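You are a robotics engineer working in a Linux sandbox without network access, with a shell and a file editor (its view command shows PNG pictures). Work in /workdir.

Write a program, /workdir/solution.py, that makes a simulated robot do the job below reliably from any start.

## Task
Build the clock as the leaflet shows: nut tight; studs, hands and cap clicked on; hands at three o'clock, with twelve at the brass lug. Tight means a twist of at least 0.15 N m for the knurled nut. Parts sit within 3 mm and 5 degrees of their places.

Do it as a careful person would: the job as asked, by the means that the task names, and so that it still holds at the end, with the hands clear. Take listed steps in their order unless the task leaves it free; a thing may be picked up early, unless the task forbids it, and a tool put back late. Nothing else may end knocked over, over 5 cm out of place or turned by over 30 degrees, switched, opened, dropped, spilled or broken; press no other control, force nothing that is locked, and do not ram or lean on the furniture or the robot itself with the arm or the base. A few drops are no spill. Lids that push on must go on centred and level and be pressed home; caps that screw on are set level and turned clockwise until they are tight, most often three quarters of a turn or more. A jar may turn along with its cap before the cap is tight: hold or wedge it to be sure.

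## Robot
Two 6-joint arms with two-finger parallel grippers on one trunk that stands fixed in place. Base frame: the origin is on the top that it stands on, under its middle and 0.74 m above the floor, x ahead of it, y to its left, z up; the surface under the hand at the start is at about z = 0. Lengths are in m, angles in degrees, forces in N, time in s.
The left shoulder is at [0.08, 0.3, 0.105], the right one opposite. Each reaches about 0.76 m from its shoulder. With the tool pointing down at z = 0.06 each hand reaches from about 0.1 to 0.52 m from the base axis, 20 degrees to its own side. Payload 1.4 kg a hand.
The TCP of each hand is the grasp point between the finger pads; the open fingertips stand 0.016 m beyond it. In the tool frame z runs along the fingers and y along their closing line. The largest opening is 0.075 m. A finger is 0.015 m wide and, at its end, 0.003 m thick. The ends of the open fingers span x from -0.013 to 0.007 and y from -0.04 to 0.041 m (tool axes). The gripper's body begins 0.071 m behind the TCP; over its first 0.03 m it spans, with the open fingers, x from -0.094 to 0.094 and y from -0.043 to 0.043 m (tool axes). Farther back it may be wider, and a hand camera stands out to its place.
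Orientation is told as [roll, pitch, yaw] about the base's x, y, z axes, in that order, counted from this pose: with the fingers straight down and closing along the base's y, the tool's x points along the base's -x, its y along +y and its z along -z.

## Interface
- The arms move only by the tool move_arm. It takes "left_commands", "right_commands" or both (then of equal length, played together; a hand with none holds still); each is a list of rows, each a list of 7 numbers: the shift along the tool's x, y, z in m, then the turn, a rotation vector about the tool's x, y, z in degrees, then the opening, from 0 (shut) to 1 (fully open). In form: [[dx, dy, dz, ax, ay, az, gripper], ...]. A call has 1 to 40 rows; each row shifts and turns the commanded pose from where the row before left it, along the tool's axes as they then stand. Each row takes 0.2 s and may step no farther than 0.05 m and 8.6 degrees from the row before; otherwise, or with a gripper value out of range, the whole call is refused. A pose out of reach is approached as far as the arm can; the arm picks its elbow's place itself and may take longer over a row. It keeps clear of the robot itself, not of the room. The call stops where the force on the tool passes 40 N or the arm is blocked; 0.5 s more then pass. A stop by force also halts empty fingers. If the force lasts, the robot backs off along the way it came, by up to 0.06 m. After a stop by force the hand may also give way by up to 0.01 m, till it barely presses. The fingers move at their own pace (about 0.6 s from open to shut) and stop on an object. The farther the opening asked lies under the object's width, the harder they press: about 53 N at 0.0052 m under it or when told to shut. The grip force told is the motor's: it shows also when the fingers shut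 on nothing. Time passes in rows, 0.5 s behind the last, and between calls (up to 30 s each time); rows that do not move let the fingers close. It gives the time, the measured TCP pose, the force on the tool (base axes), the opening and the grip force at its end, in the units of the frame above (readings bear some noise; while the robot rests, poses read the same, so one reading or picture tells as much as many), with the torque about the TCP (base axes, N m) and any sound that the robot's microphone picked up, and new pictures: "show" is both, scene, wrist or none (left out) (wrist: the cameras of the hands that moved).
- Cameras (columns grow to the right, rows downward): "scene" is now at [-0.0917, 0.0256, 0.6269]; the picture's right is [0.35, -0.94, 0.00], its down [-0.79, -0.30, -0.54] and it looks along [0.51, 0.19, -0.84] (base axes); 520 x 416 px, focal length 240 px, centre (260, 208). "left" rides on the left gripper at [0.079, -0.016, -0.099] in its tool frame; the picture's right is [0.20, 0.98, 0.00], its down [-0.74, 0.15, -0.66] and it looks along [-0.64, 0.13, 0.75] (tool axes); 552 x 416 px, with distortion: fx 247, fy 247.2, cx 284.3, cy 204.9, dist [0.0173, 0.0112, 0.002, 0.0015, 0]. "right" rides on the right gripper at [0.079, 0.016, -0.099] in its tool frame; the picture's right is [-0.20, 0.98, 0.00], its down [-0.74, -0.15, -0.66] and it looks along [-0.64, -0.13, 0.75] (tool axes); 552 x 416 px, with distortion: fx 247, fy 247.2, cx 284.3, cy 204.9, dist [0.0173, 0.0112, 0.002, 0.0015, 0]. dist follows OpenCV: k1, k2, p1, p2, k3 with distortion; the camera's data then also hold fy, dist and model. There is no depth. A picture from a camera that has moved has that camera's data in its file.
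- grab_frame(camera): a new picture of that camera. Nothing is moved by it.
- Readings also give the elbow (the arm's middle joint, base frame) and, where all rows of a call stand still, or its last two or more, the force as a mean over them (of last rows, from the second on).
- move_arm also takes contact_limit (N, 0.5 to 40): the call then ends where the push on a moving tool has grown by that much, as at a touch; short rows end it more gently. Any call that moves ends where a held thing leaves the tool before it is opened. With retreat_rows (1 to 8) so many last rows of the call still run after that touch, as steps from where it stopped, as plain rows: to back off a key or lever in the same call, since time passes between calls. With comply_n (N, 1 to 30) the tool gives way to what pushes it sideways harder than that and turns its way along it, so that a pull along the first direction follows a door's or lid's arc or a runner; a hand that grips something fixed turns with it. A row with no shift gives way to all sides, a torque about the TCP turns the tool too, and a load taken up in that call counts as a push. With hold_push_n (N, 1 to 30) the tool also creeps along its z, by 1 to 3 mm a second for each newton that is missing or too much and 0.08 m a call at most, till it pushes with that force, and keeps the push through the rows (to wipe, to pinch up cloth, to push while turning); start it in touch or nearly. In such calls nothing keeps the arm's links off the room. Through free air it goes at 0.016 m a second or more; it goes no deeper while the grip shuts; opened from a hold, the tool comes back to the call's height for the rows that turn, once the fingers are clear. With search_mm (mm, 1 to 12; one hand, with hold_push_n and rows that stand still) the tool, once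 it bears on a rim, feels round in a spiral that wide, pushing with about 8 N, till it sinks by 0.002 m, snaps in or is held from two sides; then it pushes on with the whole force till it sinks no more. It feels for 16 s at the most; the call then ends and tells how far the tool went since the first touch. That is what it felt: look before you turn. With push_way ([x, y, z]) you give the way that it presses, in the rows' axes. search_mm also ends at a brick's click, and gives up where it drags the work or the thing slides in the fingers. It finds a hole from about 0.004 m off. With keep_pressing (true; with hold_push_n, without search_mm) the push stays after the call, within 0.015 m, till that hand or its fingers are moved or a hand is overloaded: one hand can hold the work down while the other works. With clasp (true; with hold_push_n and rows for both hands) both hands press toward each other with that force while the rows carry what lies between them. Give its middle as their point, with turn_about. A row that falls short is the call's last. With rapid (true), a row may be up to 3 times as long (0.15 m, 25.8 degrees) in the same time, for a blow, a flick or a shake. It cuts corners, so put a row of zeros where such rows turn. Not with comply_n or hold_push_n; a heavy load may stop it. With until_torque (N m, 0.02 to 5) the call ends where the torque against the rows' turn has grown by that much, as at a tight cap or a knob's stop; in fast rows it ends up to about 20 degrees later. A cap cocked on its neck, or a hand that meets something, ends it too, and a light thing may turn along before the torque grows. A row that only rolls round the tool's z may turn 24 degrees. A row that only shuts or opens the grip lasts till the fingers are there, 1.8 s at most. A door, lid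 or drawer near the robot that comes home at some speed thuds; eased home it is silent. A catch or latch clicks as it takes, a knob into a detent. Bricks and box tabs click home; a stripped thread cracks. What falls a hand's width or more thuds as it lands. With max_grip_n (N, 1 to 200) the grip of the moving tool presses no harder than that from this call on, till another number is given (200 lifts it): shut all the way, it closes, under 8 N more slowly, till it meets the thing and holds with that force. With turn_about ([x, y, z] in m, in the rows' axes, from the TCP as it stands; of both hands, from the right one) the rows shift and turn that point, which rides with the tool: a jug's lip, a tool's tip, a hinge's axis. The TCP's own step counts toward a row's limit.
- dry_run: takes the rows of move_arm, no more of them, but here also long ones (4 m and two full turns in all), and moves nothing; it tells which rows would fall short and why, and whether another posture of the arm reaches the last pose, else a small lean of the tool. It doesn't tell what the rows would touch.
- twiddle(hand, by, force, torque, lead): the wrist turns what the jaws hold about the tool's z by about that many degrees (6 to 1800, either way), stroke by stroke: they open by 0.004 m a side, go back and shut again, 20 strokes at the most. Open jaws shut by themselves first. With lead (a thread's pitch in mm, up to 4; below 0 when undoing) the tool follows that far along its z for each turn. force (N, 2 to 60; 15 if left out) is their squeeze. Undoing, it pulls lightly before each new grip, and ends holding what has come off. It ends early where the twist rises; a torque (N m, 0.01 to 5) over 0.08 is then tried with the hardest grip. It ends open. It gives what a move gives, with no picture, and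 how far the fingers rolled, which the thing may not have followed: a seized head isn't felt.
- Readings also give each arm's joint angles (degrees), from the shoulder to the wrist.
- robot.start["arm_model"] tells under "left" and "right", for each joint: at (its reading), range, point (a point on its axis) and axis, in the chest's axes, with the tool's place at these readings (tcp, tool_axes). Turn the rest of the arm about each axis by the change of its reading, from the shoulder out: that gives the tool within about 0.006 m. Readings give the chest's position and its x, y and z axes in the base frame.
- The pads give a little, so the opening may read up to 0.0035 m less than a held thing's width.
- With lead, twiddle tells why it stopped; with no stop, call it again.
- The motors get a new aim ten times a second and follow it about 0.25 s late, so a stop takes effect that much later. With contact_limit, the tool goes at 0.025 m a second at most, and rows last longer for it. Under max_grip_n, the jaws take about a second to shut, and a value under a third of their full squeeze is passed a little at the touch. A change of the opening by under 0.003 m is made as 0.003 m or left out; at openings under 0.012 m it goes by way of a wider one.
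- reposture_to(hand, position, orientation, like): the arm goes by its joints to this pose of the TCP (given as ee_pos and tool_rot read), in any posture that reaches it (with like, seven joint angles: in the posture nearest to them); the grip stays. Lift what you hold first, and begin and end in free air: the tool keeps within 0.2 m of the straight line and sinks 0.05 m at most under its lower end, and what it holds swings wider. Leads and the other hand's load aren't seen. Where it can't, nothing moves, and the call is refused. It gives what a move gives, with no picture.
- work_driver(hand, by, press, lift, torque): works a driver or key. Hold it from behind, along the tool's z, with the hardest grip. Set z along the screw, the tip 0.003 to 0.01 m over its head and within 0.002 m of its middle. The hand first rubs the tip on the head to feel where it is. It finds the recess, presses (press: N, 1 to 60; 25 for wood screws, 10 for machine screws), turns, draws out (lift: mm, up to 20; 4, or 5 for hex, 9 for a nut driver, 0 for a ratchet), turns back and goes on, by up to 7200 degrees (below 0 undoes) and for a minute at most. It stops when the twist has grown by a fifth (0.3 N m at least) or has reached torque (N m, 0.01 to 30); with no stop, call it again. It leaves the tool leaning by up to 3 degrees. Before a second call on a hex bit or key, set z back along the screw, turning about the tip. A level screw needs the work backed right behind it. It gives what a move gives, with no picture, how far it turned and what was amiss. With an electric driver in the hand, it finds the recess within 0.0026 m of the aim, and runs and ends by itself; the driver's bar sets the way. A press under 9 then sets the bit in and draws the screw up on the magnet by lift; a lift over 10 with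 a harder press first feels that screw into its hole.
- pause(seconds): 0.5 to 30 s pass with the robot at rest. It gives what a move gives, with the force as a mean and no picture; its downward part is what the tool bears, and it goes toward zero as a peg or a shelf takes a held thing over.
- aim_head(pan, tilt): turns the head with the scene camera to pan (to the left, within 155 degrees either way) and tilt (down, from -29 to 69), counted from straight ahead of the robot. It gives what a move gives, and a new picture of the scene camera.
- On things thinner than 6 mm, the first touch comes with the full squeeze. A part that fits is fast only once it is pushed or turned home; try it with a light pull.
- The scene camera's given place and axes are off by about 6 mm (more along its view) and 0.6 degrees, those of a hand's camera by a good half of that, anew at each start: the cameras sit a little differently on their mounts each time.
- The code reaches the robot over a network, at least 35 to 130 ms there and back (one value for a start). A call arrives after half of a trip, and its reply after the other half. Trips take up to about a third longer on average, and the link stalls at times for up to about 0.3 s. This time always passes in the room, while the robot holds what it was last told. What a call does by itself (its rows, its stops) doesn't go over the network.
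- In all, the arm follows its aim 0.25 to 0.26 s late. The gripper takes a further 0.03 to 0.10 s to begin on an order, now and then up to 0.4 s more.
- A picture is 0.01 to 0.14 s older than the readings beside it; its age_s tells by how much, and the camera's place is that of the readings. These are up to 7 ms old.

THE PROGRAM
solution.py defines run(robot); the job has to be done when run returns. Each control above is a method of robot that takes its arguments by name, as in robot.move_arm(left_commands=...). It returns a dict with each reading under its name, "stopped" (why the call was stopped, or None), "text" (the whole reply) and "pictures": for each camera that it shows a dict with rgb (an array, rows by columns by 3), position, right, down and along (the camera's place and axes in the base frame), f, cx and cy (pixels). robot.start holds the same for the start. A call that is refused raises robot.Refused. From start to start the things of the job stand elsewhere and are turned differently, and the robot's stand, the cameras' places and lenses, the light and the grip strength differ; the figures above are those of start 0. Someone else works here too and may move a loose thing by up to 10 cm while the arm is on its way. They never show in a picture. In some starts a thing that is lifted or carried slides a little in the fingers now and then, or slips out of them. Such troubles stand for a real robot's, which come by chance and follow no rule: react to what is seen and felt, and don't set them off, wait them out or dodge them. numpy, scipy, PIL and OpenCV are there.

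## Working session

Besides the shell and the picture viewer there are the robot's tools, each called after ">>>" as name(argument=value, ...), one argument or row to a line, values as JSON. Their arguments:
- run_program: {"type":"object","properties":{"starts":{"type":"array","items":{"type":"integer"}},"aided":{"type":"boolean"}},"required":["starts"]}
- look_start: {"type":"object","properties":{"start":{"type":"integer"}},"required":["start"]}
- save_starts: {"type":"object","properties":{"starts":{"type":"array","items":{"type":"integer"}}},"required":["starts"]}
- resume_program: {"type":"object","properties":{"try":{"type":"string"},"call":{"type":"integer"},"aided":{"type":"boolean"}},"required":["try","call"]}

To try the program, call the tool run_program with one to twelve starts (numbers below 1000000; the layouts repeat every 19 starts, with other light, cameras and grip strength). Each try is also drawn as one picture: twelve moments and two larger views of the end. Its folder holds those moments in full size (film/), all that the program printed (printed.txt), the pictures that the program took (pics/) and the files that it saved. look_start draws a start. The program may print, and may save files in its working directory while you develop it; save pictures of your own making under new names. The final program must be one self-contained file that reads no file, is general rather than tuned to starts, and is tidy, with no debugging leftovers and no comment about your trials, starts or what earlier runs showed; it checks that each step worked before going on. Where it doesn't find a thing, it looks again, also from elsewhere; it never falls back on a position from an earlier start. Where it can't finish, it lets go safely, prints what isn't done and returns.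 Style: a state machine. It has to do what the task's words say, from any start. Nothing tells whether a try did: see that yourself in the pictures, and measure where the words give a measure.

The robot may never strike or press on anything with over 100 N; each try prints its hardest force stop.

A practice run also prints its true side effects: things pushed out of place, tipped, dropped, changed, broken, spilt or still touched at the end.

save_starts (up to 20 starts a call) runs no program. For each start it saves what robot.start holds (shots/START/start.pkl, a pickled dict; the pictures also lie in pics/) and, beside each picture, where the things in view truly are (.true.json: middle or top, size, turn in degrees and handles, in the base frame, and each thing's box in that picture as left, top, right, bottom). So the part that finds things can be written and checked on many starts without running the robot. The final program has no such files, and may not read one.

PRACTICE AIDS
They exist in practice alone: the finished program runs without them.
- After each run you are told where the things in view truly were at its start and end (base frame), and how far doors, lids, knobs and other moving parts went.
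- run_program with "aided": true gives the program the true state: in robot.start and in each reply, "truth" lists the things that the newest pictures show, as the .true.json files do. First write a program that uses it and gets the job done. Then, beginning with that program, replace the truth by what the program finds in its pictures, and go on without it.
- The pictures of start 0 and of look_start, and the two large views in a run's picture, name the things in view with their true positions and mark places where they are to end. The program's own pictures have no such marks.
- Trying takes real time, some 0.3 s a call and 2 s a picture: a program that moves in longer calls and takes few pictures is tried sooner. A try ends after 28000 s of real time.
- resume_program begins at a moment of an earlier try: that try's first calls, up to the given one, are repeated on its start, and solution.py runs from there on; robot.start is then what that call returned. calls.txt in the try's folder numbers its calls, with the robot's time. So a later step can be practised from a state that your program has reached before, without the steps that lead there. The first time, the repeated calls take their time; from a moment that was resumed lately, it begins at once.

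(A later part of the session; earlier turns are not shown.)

```bash
cd /workdir && cat dev/rec.py dev/xskip.py dev/core.py dev/sub.py dev/tail.sh dev/t17.py dev/show.py; nproc; free -g; ls runs | tail -20
```

```text
# ---- development recorder
import pickle, traceback, os
np.set_printoptions(suppress=True, linewidth=200, precision=2)
_LOG, _CALLS, _FITS, _MOVES = [], [], [], []
_BASE = [0]
def ncall(): return _BASE[0] + len(_CALLS)
def log(*a):
    _LOG.append('[%d] ' % ncall() + ' '.join(('%.2f' % x) if isinstance(x, float) else str(x) for x in a))
def pp(pose):
    return '%s %s' % ((pose[:3, 3] / MM).round(1), Rotation.from_matrix(pose[:3, :3]).as_euler('xyz', degrees=True).round(1))
def true_pose(name, i=0):
    t = ROBOT.truth[name][i]
    return frame(np.r_[t['centre'][:2], t['foot_top_z'][0]]) @ turn(z=t['yaw'] * DEG)
def truth(name):
    return [(t['centre'], t['yaw'], t['tilt'], t['foot_top_z']) for t in ROBOT.truth.get(name, [])]
def state(arm, tag=''):
    r = arm.reply; s = arm.side
    log(tag, s, 'tip', (tip_of(arm.tool) / MM).round(1), 'F', r[s + '_force'], 'T', r[s + '_ft_torque'], 'open %.1f' % (r[s + '_opening'] / MM), r[s + '_finger_force'])
class Recorder:
    def __init__(self, robot):
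        self._r = robot; self.start = robot.start; self.Refused = robot.Refused; self.truth = {}; self._see(robot.start)
    def _see(self, reply):
        names = {}
        for t in reply.get('truth') or []: names.setdefault(t['name'], []).append(t)
        self.truth.update(names)
    def __getattr__(self, name):
        def call(**kw):
            reply = getattr(self._r, name)(**kw); self._see(reply)
            slim = {k: v for k, v in reply.items() if k != 'pictures'}
            slim['pictures'] = {c: {k: v for k, v in p.items() if k != 'rgb'} for c, p in (reply.get('pictures') or {}).items()}
            _CALLS.append((name, kw, slim))
            extra = [l for l in reply.get('text', '').split('\n') if l and not l.startswith(('heard: none', 'time_s', 'left_', 'right_', 'chest', 'head pan', 'stopped: None', 'stops so far', 'left joints allow', 'right joints allow'))]
            if extra and name not in ('grab_frame', 'aim_head'): log('  ~', name, ' | '.join(extra)[:330])
            return reply
        return call
_fit_model = fit_model
def fit_model(picture, solids, guess, spread, *a, **k):
    fit = _fit_model(picture, solids, guess, spread, *a, **k)
    _FITS.append(dict(call=picture.call, pose=picture.pose, cover=[c.astype(np.float32) for c in picture.cover] , solids=solids, guess=guess, spread=spread, a=a, k=k, fit=fit))
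    return fit
_init = Picture.__init__
def _new_init(self, data):
    _init(self, data); self.call = ncall()
Picture.__init__ = _new_init
_LOOKS = {}
_arm_look = Arm.look
def _new_look(self):
    p = _arm_look(self); _LOOKS[ncall()] = dict(pose=p.pose, cover=[c.astype(np.float32) for c in p.cover], tool=self.tool, opening=self.opening); return p
Arm.look = _new_look
_NAMES = {'washer': 'washer', 'nut': 'knurled nut', 'hour hand': 'hour hand', 'minute hand': 'minute hand', 'cap': 'centre cap', 'movement': 'clock movement', 'face': 'poured clock face', 'case': 'clock case', 'board': 'peg board'}
def near(name, pose):
    ts = ROBOT.truth.get(_NAMES.get(name, 'hour stud'), [])
    if not ts: return ''
    t = min(ts, key=lambda t: norm(np.array(t['centre'][:2]) - pose[:2, 3])); return 'T<%s %s %s %s>' % ((np.array(t['centre']) * 1000).round(), t['yaw'], t['tilt'], (np.array(t['foot_top_z']) * 1000).round())
log_arm = state
class _P(pickle.Pickler):
    def persistent_id(self, o):
        if o is ROBOT: return 'robot'
        if isinstance(o, type) and o.__name__ in ('Job', 'Rig', 'Arm', 'Calibration'): return o.__name__
        if isinstance(o, dict) and 'pictures' in o and 'time_s' in o: return ('reply', {k: v for k, v in o.items() if k != 'pictures'})
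    def reducer_override(self, o):
        if type(o).__name__ in ('Job', 'Rig', 'Arm', 'Calibration'): return object.__new__, (type(o),), o.__dict__
        return NotImplemented
class _U(pickle.Unpickler):
    def persistent_load(self, i): return ROBOT if i == 'robot' else i[1] if isinstance(i, tuple) else globals()[i]
def log_state(job, st):
    log('=====', st.name, job.name, 't=%.0f' % max(a.reply['time_s'] for a in (job.rig.left, job.rig.right)))
    with open('ck_%d_%s.pkl' % (ncall(), st.name), 'wb') as f: _P(f).dump((job, st.name, ncall(), ROBOT.truth))
    open('log.txt', 'w').write('\n'.join(_LOG) + '\n')
    if STOP and STOP(job, st): raise KeyboardInterrupt
_run = run
def run(robot):
    global ROBOT
    ROBOT = Recorder(robot)
    try:
        if RESUME:
            job, st, _BASE[0], known = _U(open(RESUME, 'rb')).load(); ROBOT.truth = {**known, **ROBOT.truth}; job.run(State[st])
        else: _run(ROBOT)
    except KeyboardInterrupt: pass
    except Exception: log(traceback.format_exc()); print(traceback.format_exc()[-600:])
    open('log.txt', 'w').write('\n'.join(_LOG) + '\n')
    seen = {}
    for f in _FITS: f['fit'] = tuple(f['fit']); f['solids'] = seen.setdefault(id(f['solids']), (f['solids'], [tuple(s) for s in f['solids']]))[1]
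    pickle.dump(dict(base=_BASE[0], calls=_CALLS, fits=_FITS, looks=_LOOKS, start={k: v for k, v in robot.start.items() if k != 'pictures'}), open('rec.pkl', 'wb'))
def _recover(self):
    rig, arm = self.rig, self.arm
    try:
        log_arm(arm, 'recover'); arm.look(); arm.rise(0.03); arm.look()
        if arm.opening < 0.002 or arm.grip > 0:
            arm.load = (0.0, np.zeros(3))
            rig.look_at(tip_of(arm.tool), 0.1)
        rig.scan(10)
        log('TRUTH', {k: truth(v) for k, v in _NAMES.items()}, truth('hour stud'))
    except Setback as e: log('again', e)
    return State.END
Job.recover = _recover
import sys,pickle,json,glob,os
sys.path.insert(0,'/workdir/dev')
def _load(*names):
    for n in names: exec(compile(open(f'/workdir/src/{n}.py').read(),f'/workdir/src/{n}.py','exec'),globals())
_load(*sorted(os.path.basename(f)[:-3] for f in glob.glob('/workdir/src/*.py')))
np.set_printoptions(suppress=True,linewidth=200,precision=4)
from base import rpy2R, R2rpy, Kin as OldKin
def save(name,im): cv2.imwrite('/workdir/pics/'+name,np.ascontiguousarray(np.clip(im,0,255).astype(np.uint8)[...,::-1]))
def grid(ims,cols):
    ims=list(ims); h=max(i.shape[0] for i in ims); w=max(i.shape[1] for i in ims)
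    ims=[cv2.copyMakeBorder(i,0,h-i.shape[0],0,w-i.shape[1],0) for i in ims]
    while len(ims)%cols: ims.append(np.zeros_like(ims[0]))
    return np.vstack([np.hstack(ims[i:i+cols]) for i in range(0,len(ims),cols)])
def logs(run): return pickle.load(open(f'/workdir/runs/{run}/log.pkl','rb'))
def shots(d,side,tag):
    for e in d['L' if side=='left' else 'R']:
        if e.get('tag')==tag and side in e['rep']['pictures']:
            r=e['rep']; c=Picture(r['pictures'][side]); c.rep=r; c.side=side
            c.tool=frame(r[side+'_ee_pos'],rpy2R(r[side+'_tool_rot'])); c.q=np.radians(r[side+'_joint angles'])[[0,1,3,4,5,6]]; c.opening=r[side+'_opening']
            yield c
def overlay(pic,items,scale=3,box=None,pad=15,rot=True,ground='table'):
    "items: list of (solids,pose)"
    im=cv2.resize(np.clip(pic.rgb*1.15,0,255).astype(np.uint8),None,fx=scale,fy=scale,interpolation=cv2.INTER_CUBIC); allp=[]
    for solids,pose in items:
        e=visible_edges(pic,solids,pose,ground)
        if e is None: continue
        o,pl=edge_offsets(pic,e,e.pixels,1); allp.append(e.pixels)
        for u,oo,p in zip(e.pixels,o,pl):
            col=(0,255,255) if abs(oo)<0.6 and p>0.4 else (255,255,0) if abs(oo)<1.2 and p>0.4 else (255,0,255)
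            cv2.circle(im,tuple(np.round(((u+.5)*scale-.5)*16).astype(int)),12,col,-1,cv2.LINE_AA,4)
    if box is None and allp:
        a=np.concatenate(allp); box=np.r_[a.min(0)-pad,a.max(0)+pad]
    if box is not None:
        b=(np.maximum(box,0)*scale).astype(int); im=im[b[1]:b[3],b[0]:b[2]]
    return np.ascontiguousarray(im[::-1,::-1] if rot else im)
def topview(pic,pose,z,half,res=0.0003):
    n=int(half/res); a=-np.arange(-n,n+1)*res
    X,Y=np.meshgrid(a,a,indexing='ij')
    return pic.sample(pic.project(carry(pose,np.stack([X,Y,np.full_like(X,z)],-1))))
def carry(pose, points): return np.asarray(points, float)[...,:3] @ pose[:3, :3].T + pose[:3, 3]
def calib(model,P,free,views,spread,iters=4,window=1.5,ground='table',verbose=True):
    "views: list of [pic,pose,(prior pose)]; model(P,pic)->solids"
    P=dict(P); spread=np.asarray(spread,float)
    for it in range(iters):
        H=np.eye(len(free))*0.02; g=np.zeros(len(free)); Q=[]
        for v in views:
            p=v[0]; S=model(P,p)
            f=fit_model(p,S,v[2] if len(v)>2 else v[1],spread,ground=ground); v[1]=f.pose; Q.append(f.quality)
            D=[model({**P,k:P[k]+0.01},p) for k in free]
            S2=[s._replace(corners=np.hstack([s.corners]+[(d[i].corners-s.corners)/0.01 for d in D])) for i,s in enumerate(S)]
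            e=visible_edges(p,S2,f.pose,ground)
            if e is None: continue
            o,pl=edge_offsets(p,e,e.pixels,window); X=e.points[:,:3]
            J=[(p.project(carry(nudge(f.pose,0.01*u*spread),X))-e.pixels)/0.01 for u in np.eye(6)]
            J+=[(p.project(carry(f.pose,X+0.01*e.points[:,3+3*k:6+3*k]))-e.pixels)/0.01 for k in range(len(free))]
            J=np.einsum('nk,jnk->nj',e.normals,np.array(J)); w=pl**2/(1+(o/(0.6*window))**2)**2
            A=J.T*w@J; b=J.T@(w*o); A[:6,:6]+=np.eye(6)
            if len(v)>2: b[:6]-=difference(v[2],f.pose)/spread
            K=A[6:,:6]@np.linalg.inv(A[:6,:6]); H+=A[6:,6:]-K@A[:6,6:]; g+=b[6:]-K@b[:6]
        dx=np.linalg.solve(H,g)
        for k,x in zip(free,dx): P[k]+=float(np.clip(x*1.3,-1.5,1.5))
        if verbose and (it==iters-1 or it==0): print('q',np.mean(Q).round(3),np.min(Q).round(2),{k:round(P[k],2) for k in free})
    return P
def paints(views,model,names=None):
    acc={}
    for v in views:
        p=v[0]; S=model(p); lab=np.zeros((p.height,p.width),np.uint8)
        for n,s in enumerate(S,1): fill(lab,silhouette(p,carry(v[1],s.corners),np.ptp(s.corners[:,2])==0)[1],n)
        if p.cover: lab[cover_mask(p)]=255
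        for n,s in enumerate(S,1):
            m=cv2.erode((lab==n).astype(np.uint8),np.ones((3,3)))>0
            if m.sum()>3: acc.setdefault(s.paint,[]).append(np.median(p.rgb[m],0))
    for k,a in acc.items(): print(k,np.percentile(a,[10,50,90],axis=0).round().astype(int).tolist())
RUN5=['005_start0','005_start7','005_start1','005_start3','005_start9','005_start13']
class FakeRobot:
    def __init__(s,i=0): s.start=pickle.load(open(f'/workdir/shots/{i}/start.pkl','rb'))
class Rec:
    def __init__(s,run):
        s.dir=sorted(glob.glob(f'/workdir/runs/{run}*'))[0]; d=pickle.load(open(s.dir+'/rec.pkl','rb')); s.calls=d['calls']; s.fits=d['fits']; s.start=d['start']; s.moves=d.get('moves'); s.looks=d.get('looks',{}); s.base=d.get('base',0); s.calls=[('',{},{'pictures':{}})]*s.base+s.calls
        files=sorted((f for f in glob.glob(s.dir+'/pics/*.png') if not os.path.basename(f).startswith('000')),key=lambda f:(int(os.path.basename(f).split('_')[0]),f))
        n=sum(len(c[2]['pictures']) for c in s.calls); files=files[len(files)-n:]
        s.file={}; k=0
        for i,(n,kw,r) in enumerate(s.calls,1):
            for c in sorted(r['pictures']):
                s.file[i]=files[k]; k+=1
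    def pic(s,call):
        d=dict(list(s.calls[call-1][2]['pictures'].values())[-1]); d['rgb']=cv2.imread(s.file[call])[...,::-1]; p=Picture(d); p.call=call; p.rep=s.calls[call-1][2]; p.side=list(p.rep['pictures'])[-1]
        if call in s.looks: p.pose=s.looks[call]['pose']; p.cover=s.looks[call]['cover']; p.tool=s.looks[call]['tool']
        for f in s.fits:
            if f['call']==call: p.pose=f['pose']; p.cover=f['cover']; break
        return p
    def at(s,call):
        out=[]
        for f in s.fits:
            if f['call']==call: out.append(dict(f,solids=[Solid(*x) for x in f['solids']],fit=Fit(*f['fit'])))
        return out
    def show(s,call,scale=2.5,which=None,**k):
        p=s.pic(call); fs=s.at(call)
        if which is not None: fs=[fs[i] for i in which]
        im=overlay(p,[(f['solids'],f['fit'].pose) for f in fs],scale,**k); cv2.putText(im,str(call),(4,14),0,0.5,(255,255,0),1); return im
    def truth(s,call,name):
        return [t for t in s.calls[call-1][2].get('truth') or [] if t['name']==name]
def checkpoint(path):
    "load a job checkpoint offline"
    class U(pickle.Unpickler):
        def persistent_load(s,i): return None if i=='robot' else i[1] if isinstance(i,tuple) else globals()[i]
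        def find_class(s,m,n): return globals()[n] if n in ('Solid','Fit','Part','State') else super().find_class(m,n)
    return U(open(glob.glob('/workdir/runs/'+path)[0],'rb')).load()[0]
def log(*a): print(*[('%.2f'%x) if isinstance(x,float) else x for x in a])
def pp(pose): return '%s %s' % ((pose[:3, 3] / MM).round(1), Rotation.from_matrix(pose[:3, :3]).as_euler('xyz', degrees=True).round(1))
def near(*a): return ''
def sub(f,*pairs):
    f='/workdir/'+f; s=open(f).read()
    for a,b in zip(pairs[::2],pairs[1::2]):
        assert s.count(a)==1,(f,s.count(a),a); s=s.replace(a,b)
    open(f,'w').write(s)
def between(f,a,b,new):
    f='/workdir/'+f; s=open(f).read(); i=s.index(a); j=s.index(b,i) if b else len(s); open(f,'w').write(s[:i]+new+s[j:])
#!/bin/bash
# usage: tail.sh RUN [lines before first setback]
for d in /workdir/runs/$1*; do echo "== $(basename $d)"; grep -v -e travel -e taken -e settle $d/log.txt | grep -m1 -B${2:-7} -e SETBACK -e Traceback | cut -c1-${3:-160}; done
import core
from core import *
from layouts import layout
import time
from multiprocessing import Pool
def bench(i):
    d=layout(i); b=Bench(FakeRobot(i))
    def P(n,z=0,dy=90,dx=0): t=d[n]; return shift(*t['centre'][:2],z)@turn(z=(t['yaw']+dy)*DEG)@shift(dx)
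    b.places=dict(case=P('clock case',dx=-.02),board=P('peg board',dy=0),face=P('poured clock face',.03),puck=P('poured clock face'),movement=P('clock movement',dx=.004),leaflet=P('clock leaflet',dx=-.0965))
    return b
def one(i):
    out=[]; core.log=lambda *a: out.append(' '.join(map(str,a)))
    b=bench(i); t0=time.time(); s=''
    for n in PARTS:
        try:
            if n=='face': b.plan_face()
            else:
                arm,g,h=b.plan_pick(n); s+=' %s:%s%s%s'%(n[:4],arm.side[0],'' if h is None else '>',('%.0f'%(180-tilt(g)/DEG)) if tilt(g)<179*DEG else '')
                if n=='movement' and h is not None: s+=str((h[:2,3]/MM).round())
        except Setback as e: s+=' [%s]'%e
        b.fitted.append(n); b.places.pop(n,None)
    return '%d %s %.0fs\n     %s'%(i,s,time.time()-t0,out)
if __name__=='__main__':
    for r in Pool(4).imap(one,range(19)): print(r)
from core import *
import argparse
a=argparse.ArgumentParser(); a.add_argument('run'); a.add_argument('calls',type=int,nargs='+'); a.add_argument('-c',type=int,default=3); a.add_argument('-s',type=float,default=2.5); a.add_argument('-b',type=int,nargs=4); a.add_argument('-n',action='store_true'); a.add_argument('-w',type=int,nargs='+'); a.add_argument('-p',type=int,default=15)
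a=a.parse_args(); r=Rec(a.run)
save('a.png',grid([r.show(c,a.s,[] if a.n else a.w,box=None if a.b is None else np.array(a.b),pad=a.p) for c in a.calls],a.c))
2
               total        used        free      shared  buff/cache   available
Mem:               3           0           3           0           0           3
Swap:              0           0           0
015_start11
016_start11
017_start11
018_start11
019_start11
020_start11
021_start11
022_start11
023_start0
023_start15
024_start0
025_start15
026_start0
026_start1
026_start2
026_start3
026_start4
026_start5
026_start6
026_start7
```

View /workdir/start0/pics/000_scene.png

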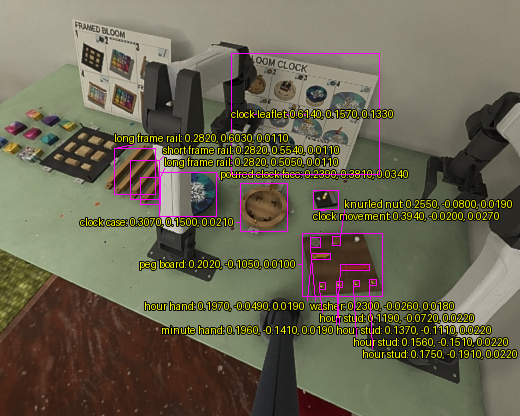

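```bash
cd /workdir && grep -v -e settle -e travel -e taken runs/026_start4/log.txt | cut -c1-170 | awk 'NR<=260' | grep -v -e "nut grip" -e stroke
```

```text
[0] ===== SURVEY None t=0
[3] scan {'case': [(0.83, 337.0, 147.0), (0.43, 175.0, -30.0)], 'board': [(0.88, 181.0, -60.0), (0.65, 337.0, 144.0)], 'face': [(0.49, 328.0, 339.0), (0.2, 280.0, 393.0)]
[3] ===== CALIBRATE None t=6
[4] fingers right 0.99 [-0.52 -0.96 -2.74]
[6] mark right board 0.89 [ 5.39 -5.7   4.11 -3.04 -1.99 -1.66]
[8] mark right board 0.88 [ 2.66 -0.29 -0.77 -0.16  1.68 -0.6 ]
[10] mark right board 0.95 [-0.46  1.63 -1.81  1.28  0.52 -0.63]
[12] mark right board 0.81 [ 1.3   0.18  1.24 -0.28 -0.5   0.26]
[14] mark right case 0.80 [ 2.54  7.81  0.36  1.18 -0.39 -2.36]
[15] fingers left 0.79 [-0.56  0.62  6.68]
[18] mark left case 0.81 [-2.25 -2.51  0.57  0.47 -0.06  1.7 ]
[20] mark left case 0.76 [-0.04  0.11 -0.5   0.   -0.06  0.2 ]
[22] mark left case 0.84 [-0.77  1.8  -0.99  1.16 -0.03  0.64]
[24] mark left case 0.81 [ 0.09 -0.29 -0.01 -0.13 -0.09 -0.01]
[26] mark left board 0.94 [ 3.27 -2.25  3.2  -0.14 -0.91 -0.98]
[26] ===== CHOOSE None t=60
[26] ===== FIND movement t=60
[29] find movement 0.95 [ 383.9 -106.6   -1.2] [-0.   0.1 67.2] T<[ 384. -111.   27.] -22.0 0 [ 0. 53.]>
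[29] ===== PICK movement t=70
[31] see movement 0.85 344 [ 0.54  0.57 -0.37 -0.01  0.02  0.09] T<[ 384. -111.   27.] -22.0 0 [ 0. 53.]>
[35] grip right tip [ 383.2 -106.    19.2] F [-0.2, -0.1, 0.7] T [-0.06, -0.07, -0.01] open 8.3 56.00
[36] see movement 0.73 307 [-0.09  0.23 -0.39  0.01  0.   -0.29] T<[ 384. -111.   27.] -22.0 0 [ 0. 53.]>
[36] held [-0.2  0.1 35.4] [179.8   0.3 143.9]
[37] ===== HAND_OVER movement t=78
[39]    touch 0.00 0.45 [0.4, 1.2, 0.6]
[40]    touch 2.50 2.74 [1.0, 2.9, 3.3]
[40] put right tip [139.8 130.6  22.6] F [1.0, 2.9, 3.3] T [0.09, 0.02, -0.01] open 8.0 56.40
[43] ===== PICK movement t=89
[46] see movement 0.96 345 [ 1.01 -2.26  0.16  0.02  0.07 -0.31] T<[144. 123.  27.] -33.0 0 [ 0. 53.]>
[48]    touch 0.00 0.63 [-0.7, -0.1, -1.1]
[49]    touch 2.50 0.51 [-0.8, 0.7, 1.3]
[50]    touch 5.00 2.41 [0.9, -0.8, 5.8]
[51]    touch 7.50 4.82 [0.1, 0.5, 5.1]
[52] see movement 0.81 443 [-0.21 -1.08 -0.78 -0.    0.01  0.21] T<[144. 123.  27.] -33.0 0 [ 0. 53.]>
[56] grip left tip [141.4 125.7   5.1] F [-0.1, -0.1, 0.9] T [-0.05, 0.01, -0.01] open 55.2 55.50
[57] see movement 0.84 370 [ 0.25  0.04 -0.54 -0.    0.01  0.07] T<[144. 123.  27.] -33.0 0 [ 0. 53.]>
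[57] held [-3.8  0.2 17.8] [-179.9   -0.1  179.9]
[58] ===== SET_ON movement t=110
[60] clock 0.78 [-0.03  0.02 -0.39  0.02  0.01  0.  ] T<[357. 150.  21.] -90.0 0 [ 0. 41.]>
[60] in hand 0.92 367 px 1.44 [-0.54  0.04  1.76  0.15  0.83 -0.03] T<[332. 149.  63.] -90.0 1 [36. 90.]>
[60] mark left case 0.78 [-0.03  0.02 -0.39  0.02  0.01  0.  ]
[62]   peck 9 h -0.24 miss [-0.16 -0.8 ] aim [0. 0.] [1.1, -0.9, 3.0]
[63] clock 0.80 [ 0.07 -0.46 -0.24 -0.05  0.04 -0.11] T<[357. 150.  21.] -90.0 0 [ 0. 41.]>
[63] in hand 0.92 368 px 0.14 [-0.1   0.04  0.23 -0.07  0.25  0.07] T<[332. 149.  46.] -90.0 1 [19. 73.]>
[63]   caught [-0.22 -0.35  8.73]
[65]   peck 9 h -0.24 miss [-0.69 -0.26] aim [0.07 0.36] [1.3, 0.2, 2.7]
[66] clock 0.79 [ 0.16 -0.3  -0.26 -0.07 -0.04 -0.03] T<[357. 150.  21.] -90.0 0 [ 0. 41.]>
[66] in hand 0.92 367 px 0.14 [-0.13  0.05  0.26 -0.05  0.25  0.14] T<[332. 150.  46.] -90.0 1 [19. 73.]>
[66]   caught [-0.79 -0.2   8.76]
[68]   peck 9 h -0.34 miss [-0.13  0.28] aim [0.31 0.54] [2.5, -1.2, 4.8]
[69] clock 0.81 [ 0.61  0.38 -0.34 -0.04 -0.02  0.09] T<[357. 150.  21.] -90.0 0 [ 0. 41.]>
[69] in hand 0.92 368 px 0.10 [-0.07  0.04  0.16 -0.05  0.28  0.14] T<[332. 150.  46.] -90.0 1 [19. 73.]>
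[69]   caught [-0.65 -0.36  8.73]
[71]   peck 9 h -0.34 miss [-0.3  -0.49] aim [0.38 0.28] [1.2, -0.2, 2.7]
[72] clock 0.79 [ 0.06 -0.1  -0.2  -0.06  0.05 -0.04] T<[357. 150.  21.] -90.0 0 [ 0. 41.]>
[72] in hand 0.92 368 px 0.10 [-0.1   0.03  0.19 -0.01  0.29  0.14] T<[332. 150.  46.] -90.0 1 [19. 73.]>
[72]   caught [-0.01 -0.34  8.6 ]
[74]   peck 9 h -0.64 miss [-0.64 -0.01] aim [0.62 0.64] [1.9, -0.6, 3.9]
[75] clock 0.81 [ 0.03  0.03 -0.47 -0.06 -0.02 -0.12] T<[357. 150.  21.] -90.0 0 [ 0. 41.]>
[75] in hand 0.92 370 px 0.14 [-0.13  0.01  0.21 -0.03  0.24  0.18] T<[332. 150.  46.] -90.0 1 [19. 73.]>
[75]   caught [-0.46 -0.06  8.56]
[77]   peck 9 h -4.05 miss [ 0.55 -0.65] aim [0.71 0.61] [-0.8, -0.5, -0.3]
[77] ===== LET_GO movement t=131
[78]   seated -0.36
[81] ===== INSPECT movement t=135
[83] clock 0.85 [-0.56 -0.89  0.21 -0.05 -0.   -0.15] T<[357. 150.  21.] -90.0 0 [ 0. 41.]>
[83] inspect movement 0.90 [-0.29 -0.13 -0.09 -0.    0.01  0.09] T<[332. 150.  37.] -90.0 0 [10. 63.]>
[83] ===== CHOOSE movement t=136
[83] ===== FIND face t=136
[85] face 0.99 0.90 0.99 [327.3 349.2  29. ] [ 0.1  0.2 -1.7] T<[326. 346.  34.] -90.0 0 [30. 38.]>
[85] find face 0.99 [327.3 349.2  29. ] [ 0.1  0.2 -1.7] T<[326. 346.  34.] -90.0 0 [30. 38.]>
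[85] ===== LIFT_FACE face t=139
[85] face plans [(18, 'right', -1, 52, 24, 53), (20, 'right', -1, 52, 28, 53), (21, 'right', 1, 104, 28, 105), (21, 'right', -1, 48, 24, 49)]
[88] face by holder 0.76 272 [-6.23 -0.87  3.19  1.54  0.7   0.6 ]
[90] at rim [-0.76 -1.22 -2.27  0.24 -0.21  0.12]
[92] lifted right tip [280.1 297.2  95.2] F [0.1, -3.3, -2.0] T [-0.05, 0.06, 0.02] open 7.6 55.50
[92] ===== LAY_FACE face t=161
[95] face 0.66 0.54 0.66 [344.6 155.5  96.4] [-9.5  7.5 -0.8] T<[344. 155.  98.] -90.0 9 [ 77. 120.]>
[95] face held [ 8.92  3.64  3.77 -2.83  1.93  0.75] [ 8.9  3.7 96.4] [-9.5  7.5  0.3]
[100] face 0.92 0.95 0.93 [335.8 151.   68.9] [-5.5  2.6 -2.7] T<[337. 150.  74.] -91.0 6 [59. 89.]>
[100] face held [ 0.57 -0.   -2.48  1.75 -2.59 -1.62] [ 0.2 -0.9 68.9] [-5.5  2.6 -1.7]
[103] face 0.92 0.97 0.93 [334.1 152.2  66. ] [-7.1  5.1 -1.3] T<[335. 151.  71.] -89.0 9 [49. 93.]>
[103] face held [-1.52  0.36 -0.35  0.07 -0.12  0.1 ] [-1.5  0.2 66. ] [-7.1  5.1 -0.2]
[106] face 0.94 1.00 0.94 [335.3 151.7  59.5] [-7.3  5.6 -1.2] T<[337. 151.  64.] -89.0 9 [42. 87.]>
[106] face held [0.05 0.09 0.16 0.06 0.02 0.06] [-0.3 -0.2 59.5] [-7.3  5.6 -0.1]
[109] face 0.92 1.00 0.93 [336.6 150.6  56.8] [-7.4  5.5 -1.6] T<[338. 150.  62.] -90.0 9 [39. 84.]>
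[109] face held [ 1.31 -0.77  0.28 -0.03  0.07 -0.1 ] [ 1.  -1.2 56.8] [-7.4  5.5 -0.6]
[110] laid [ 0.6 -0.4 48.6] [-7.3  5.4 -0.4]
[114] ===== TURN_FACE face t=194
[116] face 0.95 0.59 0.94 [336.7 150.3  25. ] [-0.   0.1 -1.1] T<[337. 149.  30.] -90.0 0 [26. 34.]>
[116] face lies [ 1.1 -1.5 25. ] [-0.   0.1  0. ]
[116] ===== CHOOSE face t=195
[116] ===== PICK washer t=195
[118] board 0.92 219 [ 2.03 -2.44  3.28  0.05 -0.83 -1.03]
[118] see washer 0.95 61 [ 0.21 -0.94  0.09  0.01 -0.   -0.2 ] T<[261. -38.  18.] -119.0 0 [16. 19.]>
[124] grip left tip [255.8 -37.5  17.1] F [-0.8, -0.4, 1.0] T [-0.01, -0.02, 0.01] open 25.8 56.00
[125] see washer 0.87 39 [ 0.05 -0.24  0.05  0.   -0.    0.2 ] T<[260. -38.  18.] -120.0 0 [16. 19.]>
[125] held [ 0.3  0.3 13.6] [-179.9   -0.2 -119.9]
[126] ===== SET_ON washer t=206
[128] clock 0.92 [ 1.63 -0.09 -0.99 -0.22 -0.13  0.1 ] T<[357. 150.  21.] -90.0 0 [ 0. 41.]>
[128] in hand 0.82 38 px 1.54 [-0.11  0.06  0.22  0.01 -5.58  0.01] T<[334. 149.  80.] -93.0 0 [79. 82.]>
[128] seat 0.55 34 [0.03 0.38]
[128] mark left case 0.92 [ 1.63 -0.09 -0.99 -0.22 -0.13  0.1 ]
[130]    touch 0.00 2.28 [2.7, -1.2, 0.5]
[131]    touch 2.50 3.78 [-0.1, 0.0, 2.1]
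[131]   probed 0.28
[132] clock 0.93 [-0.67 -0.39 -1.1  -0.15 -0.18 -0.03] T<[357. 150.  21.] -90.0 0 [ 0. 41.]>
[132] in hand 0.67 39 px 0.56 [ 0.72 -0.06 -0.92  0.   -2.17 -0.04] T<[340. 157.  65.] -93.0 5 [62. 68.]>
[132]   held [-1.5  0.4 14.4] [-175.1    2.6 -119.8] aside [3.8  7.04] at [4.1  6.79]
[134]   peck 29 h -3.60 miss [-0.11  1.54] aim [0. 0.] [0.5, -0.6, -0.6]
[136]   peck 18 h -3.41 miss [0.59 1.79] aim [0. 0.] [1.3, -0.7, 0.0]
[138]   peck 11 h -0.12 miss [0.4  0.97] aim [0. 0.] [1.2, -0.6, 4.5]
[139] clock 0.97 [-0.73 -0.99 -0.85 -0.14 -0.18 -0.11] T<[357. 150.  21.] -90.0 0 [ 0. 41.]>
[139] in hand 0.77 38 px 0.68 [ 0.18  0.1  -0.45 -0.01  2.35 -0.  ] T<[337. 152.  46.] -93.0 5 [43. 50.]>
[139]   caught [ 0.47  1.58 10.63]
[141]   peck 11 h -0.11 miss [-0.27  0.78] aim [-0.18 -0.44] [1.8, -0.4, 3.9]
[142] clock 0.97 [-1.1  -1.42 -0.86 -0.13 -0.17 -0.13] T<[357. 150.  21.] -90.0 0 [ 0. 41.]>
[142] in hand 0.75 38 px 0.71 [ 0.17  0.15 -0.41 -0.    2.21 -0.04] T<[336. 152.  46.] -93.0 5 [43. 50.]>
[142]   caught [ 0.13  1.52 10.65]
[144]   peck 11 h -4.13 miss [-0.18  0.55] aim [-0.13 -0.72] [-0.4, -0.5, -0.5]
[144] ===== LET_GO washer t=225
[145]   seated 3.08
[148] ===== INSPECT washer t=230
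[150] clock 0.97 [-2.14 -0.01 -0.48 -0.16  0.04 -0.05] T<[357. 150.  21.] -90.0 0 [ 0. 41.]>
[150] inspect washer 0.57 [-0.98  1.43  0.02 -0.   -0.   -0.66] T<[336. 151.  36.] -94.0 0 [34. 37.]>
[150] ===== CHOOSE washer t=231
[150] ===== PICK nut t=231
[152] board 0.96 240 [ 2.7   0.59  4.1   0.16 -0.54 -0.76]
[152] see nut 0.92 54 [-0.25 -4.24  0.   -0.   -0.   -0.34] T<[231. -91.  19.] -119.0 0 [16. 22.]>
[161] grip left tip [225.4 -88.7  21.6] F [0.2, -0.5, -0.2] T [0.01, 0.02, -0.01] open 22.5 56.10
[162] see nut 1.00 33 [ 0.66  1.59  0.04  0.   -0.   -0.68] T<[231. -91.  20.] -119.0 0 [17. 23.]>
[162] held [-1.6  0.6 16.3] [ 180.    -0.1 -126.9]
[163] ===== SET_ON nut t=244
[165] clock 0.83 [-1.22 -0.66 -0.55 -0.22 -0.02  0.04] T<[357. 150.  21.] -90.0 0 [ 0. 41.]>
[165] in hand 0.76 33 px 0.37 [-0.03 -0.06  0.19  0.   -1.22 -0.02] T<[334. 150.  82.] -81.0 0 [79. 85.]>
[165] seat 0.81 39 [0.23 0.74]
[165] mark left case 0.83 [-1.22 -0.66 -0.55 -0.22 -0.02  0.04]
[167]    touch 0.00 0.89 [-2.2, 1.6, -0.4]
[168]    touch 2.50 2.99 [0.9, 0.1, 3.7]
[168]   probed -0.50
[169] clock 0.83 [ 0.15 -0.4  -0.91 -0.14 -0.03  0.08] T<[357. 150.  21.] -90.0 0 [ 0. 41.]>
[169] in hand 0.71 33 px 0.31 [ 0.78 -0.19 -0.61  0.01 -1.44  0.02] T<[338. 156.  66.] -81.0 1 [63. 69.]>
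[169]   held [-1.6  0.6 16.3] [ 180.    -0.1 -126.9] aside [3.32 6.16] at [2.15 6.6 ]
[171]   peck 26 h -3.89 miss [0.21 2.2 ] aim [0. 0.] [1.7, -0.7, 0.7]
[173]   peck 15 h -3.10 miss [-0.11  1.65] aim [0. 0.] [-0.1, 0.5, -0.4]
[173] ===== TIGHTEN nut t=256
[174]   nut at 7.49
[258]   ~ move_arm stopped in row 10 (left hand): the torque grew by the amount asked; the commanded pose is now the measured one
[259] twist left tip [335.7 151.3  38.2] F [-0.9, 2.4, 0.9] T [-0.19, 0.13, 0.07] open 21.2 56.00
[260] twist left tip [335.5 151.5  38.4] F [-1.0, 1.3, 0.7] T [-0.21, 0.04, 0.15] open 21.2 55.70
[261] twist left tip [335.5 151.5  38.5] F [0.6, 0.7, -0.7] T [-0.03, 0.04, 0.17] open 21.2 55.40
[262] twist left tip [335.4 151.6  38.4] F [-0.5, 0.7, 0.6] T [-0.16, 0.07, 0.22] open 21.2 55.60
[263] twist left tip [335.5 151.5  38.4] F [0.3, 0.8, 1.4] T [-0.26, 0.01, 0.19] open 21.2 55.90
[264] twist left tip [335.5 151.5  38.5] F [-0.3, 1.9, 1.1] T [-0.22, 0.05, 0.26] open 21.2 56.50
[265] twist left tip [335.4 151.5  38.5] F [0.7, 0.4, 0.0] T [-0.19, 0.06, 0.21] open 21.2 56.30
[266] twist left tip [335.8 151.1  38.5] F [2.6, 0.1, 1.1] T [-0.1, 0.02, 0.21] open 21.2 56.00
[267] twist left tip [335.6 151.3  38.4] F [0.8, 0.9, 0.7] T [-0.09, 0.05, 0.22] open 21.2 56.40
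[268] twist left tip [335.6 151.3  38.5] F [0.7, 0.6, 0.4] T [-0.15, 0.07, 0.24] open 21.2 56.40
[269] twist left tip [335.6 151.3  38.5] F [0.4, 0.3, -0.8] T [-0.06, 0.09, 0.22] open 21.2 55.40
[270] twist left tip [335.7 151.5  38.6] F [0.9, -0.2, 0.9] T [-0.14, 0.07, 0.24] open 21.2 55.90
[271] twist left tip [335.7 151.6  38.6] F [1.1, 0.1, 0.3] T [-0.1, 0.08, 0.22] open 21.2 55.70
[272] twist left tip [335.7 151.6  38.5] F [1.1, 0.7, 1.0] T [-0.04, 0.14, 0.28] open 21.2 56.30
[273] twist left tip [335.6 151.7  38.6] F [-0.2, 1.1, 0.3] T [-0.17, 0.14, 0.28] open 21.2 56.00
[282]   ~ move_arm stopped in row 4 (left hand): the torque grew by the amount asked; the commanded pose is now the measured one
[283] twist left tip [335.8 152.8  39.2] F [0.0, 0.7, 0.5] T [-0.06, 0.07, 0.08] open 21.2 55.70
[284] twist left tip [335.7 152.9  39.2] F [-2.1, -0.2, -0.1] T [-0.06, -0.06, 0.44] open 21.2 55.80
[287] ===== INSPECT nut t=492
[289] clock 0.87 [-1.3   1.63 -0.75 -0.06  0.22 -1.4 ] T<[357. 151.  21.] -91.0 0 [ 0. 41.]>
[289] inspect nut 0.74 [ 0.15  0.58  0.02  0.   -0.   -0.2 ] T<[337. 152.  40.] -149.0 0 [37. 43.]>
[289] ===== CHOOSE nut t=493
[289] ===== PICK stud at 12 t=493
[291] board 0.96 193 [ 2.71 -3.59  3.51 -0.12 -0.66 -1.  ]
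[291] see stud at 12 0.92 36 [ 0.58 -0.27 -0.01  0.    0.    0.21] T<[159.  25.  22.] -119.0 0 [16. 27.]>
[295] grip left tip [154.   29.2  20.4] F [0.0, -0.6, -0.1] T [-0.04, 0.0, 0.02] open 12.9 56.40
[296] see stud at 12 1.00 13 [-0.21 -0.1  -0.01 -0.    0.    0.06] T<[158.  25.  22.] -119.0 0 [16. 27.]>
[296] held [-0.8  0.2 16.6] [ 179.9   -0.2 -131.2]
[297] ===== SET_ON stud at 12 t=504
[299] clock 0.73 [ 0.3   3.49 -0.37 -0.23  0.2  -1.56] T<[357. 151.  21.] -91.0 0 [ 0. 41.]>
[299] in hand 1.00 13 px 0.20 [ 0.1   0.02 -0.33 -0.    0.09  0.02] T<[400. 147.  64.] -72.0 1 [59. 70.]>
[299] seat 0.76 17 [ 0.49 -0.18]
[299] mark left case 0.73 [ 0.3   3.49 -0.37 -0.23  0.2  -1.56]
[301]    touch 0.00 2.23 [0.7, -1.9, 1.6]
[302]    touch 2.50 4.63 [0.8, -0.9, 3.5]
[302]   probed 1.14
[303] clock 0.75 [ 0.26 -0.2  -0.55  0.11  0.09 -0.16] T<[357. 151.  21.] -91.0 0 [ 0. 41.]>
[303] in hand 0.96 11 px 0.99 [ 0.84 -0.03  1.17  0.   -6.63  0.02] T<[403. 154.  47.] -71.0 1 [41. 52.]>
[303]   held [-1.7  0.4 18. ] [ 179.9   -0.2 -131.2] aside [1.84 4.11] at [2.69 4.09]
[305]   peck 7 h 0.00 miss [1.21 0.1 ] aim [0. 0.] [2.0, 0.0, 4.8]
[306] clock 0.74 [-0.66 -1.73 -0.51  0.16  0.06 -0.44] T<[357. 151.  21.] -91.0 0 [ 0. 41.]>
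[306] in hand 0.93 10 px 0.41 [ 0.17 -0.05  0.21  0.01 -0.16  0.03] T<[403. 152.  47.] -71.0 1 [41. 52.]>
[306]   caught [2.23 1.94 6.93]
[308]   peck 7 h -3.40 miss [-0.21  0.01] aim [-0.55 -0.05] [0.9, -0.1, 1.0]
[308] ===== SNAP stud at 12 t=518
[309]   push 8 [ 0.21 -0.    0.49] [1.4, 0.0, 10.6] 
[310]   push 13 [ 0.3   0.2  -0.22] [1.0, -1.1, 13.8] 
[311]   ~ move_arm heard: snap
[311]   push 18 [ 0.12 -0.97 -1.23] [2.6, -0.5, 18.5] snap
[314] ===== INSPECT stud at 12 t=525
[316] clock 0.77 [-0.96 -0.42 -0.15  0.11  0.26 -0.15] T<[357. 151.  21.] -91.0 0 [ 0. 41.]>
[316] inspect stud at 12 0.79 [ 1.26 -0.16  0.01 -0.    0.    0.08] T<[401. 150.  40.] -72.0 0 [34. 45.]>
[316] ===== CHOOSE stud at 12 t=526
[316] ===== PICK stud at 3 t=526
[318] board 1.00 258 [ 3.4  -3.97  3.98  0.   -0.55 -0.92]
[318] see stud at 3 0.94 36 [-0.19 -0.55 -0.03  0.   -0.   -0.14] T<[137. -13.  22.] -119.0 0 [16. 27.]>
[326] grip left tip [131.4  -9.3  22.2] F [1.2, 0.6, 0.0] T [0.01, -0.01, 0.01] open 12.9 55.40
[327] see stud at 3 1.00 14 [ 0.15  0.06 -0.01 -0.   -0.    0.13] T<[137. -13.  22.] -119.0 0 [16. 27.]>
[327] held [-0.3 -0.1 17.5] [-180.     0.  -137.1]
[328] ===== SET_ON stud at 3 t=539
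[330] clock 0.78 [-0.13 -0.67 -0.13 -0.    0.13 -0.  ] T<[357. 151.  21.] -91.0 0 [ 0. 41.]>
[330] in hand 1.00 15 px 0.83 [ 0.33  0.32 -0.88 -0.04  0.39  0.01] T<[336.  88.  64.] -80.0 1 [58. 69.]>
[330] seat 0.88 17 [ 0.16 -0.24]
[330] mark left case 0.78 [-0.13 -0.67 -0.13 -0.    0.13 -0.  ]
[332]    touch 0.00 2.36 [0.5, -0.7, 2.9]
[333]    touch 2.50 4.86 [1.1, -2.7, 4.9]
[333]   probed 1.36
[334] clock 0.75 [ 0.34 -0.14 -0.16  0.02  0.08 -0.01] T<[357. 151.  21.] -91.0 0 [ 0. 41.]>
[334] in hand 1.00 13 px 0.67 [ 0.86  0.04 -1.78 -0.01  0.37  0.  ] T<[338.  91.  47.] -80.0 1 [41. 52.]>
[334]   held [-1.3  0.2 18.9] [-180.     0.  -137.1] aside [2.76 3.55] at [3.43 2.93]
[336]   peck 7 h -0.22 miss [1.09 0.53] aim [0. 0.] [1.5, -0.9, 4.7]
[337] clock 0.74 [-0.2  -1.7  -0.46  0.07  0.05 -0.15] T<[357. 151.  21.] -91.0 0 [ 0. 41.]>
[337] in hand 0.99 12 px 0.89 [ 1.01  0.05 -2.24 -0.01  0.43 -0.02] T<[337.  90.  47.] -79.0 0 [41. 52.]>
[337]   caught [1.88 2.09 7.13]
[339]   peck 7 h 0.10 miss [0.75 1.06] aim [-0.49 -0.24] [1.5, -0.4, 4.7]
[340] clock 0.74 [-0.2  -1.99 -0.2   0.09  0.03 -0.19] T<[357. 151.  21.] -91.0 0 [ 0. 41.]>
[340] in hand 0.99 13 px 0.84 [ 1.01  0.01 -2.23 -0.    0.41 -0.01] T<[336.  90.  47.] -79.0 1 [41. 52.]>
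[340]   caught [1.2  2.14 7.22]
[342]   peck 7 h -1.21 miss [ 0.56 -0.31] aim [-0.9  -0.65] [1.2, -0.5, 2.0]
[343]   peck 7 h -5.72 miss [ 0.17 -0.01] aim [-0.9  -0.65] [0.4, -0.4, 5.2]
[343] ===== SNAP stud at 3 t=555
[344]   push 8 [0.32 0.12 0.68] [1.1, -0.2, 10.1] 
[345]   ~ move_arm heard: snap
[345]   push 13 [ 0.83  0.59 -0.92] [0.3, 0.2, 12.6] snap
[348] ===== INSPECT stud at 3 t=561
[350] clock 0.84 [-0.03  0.04  0.33  0.06  0.21  0.01] T<[357. 151.  21.] -91.0 0 [ 0. 41.]>
[350] inspect stud at 3 0.80 [ 1.13 -0.55  0.01  0.    0.   -0.18] T<[336.  88.  40.] -79.0 0 [34. 45.]>
[350] ===== CHOOSE stud at 3 t=562
```

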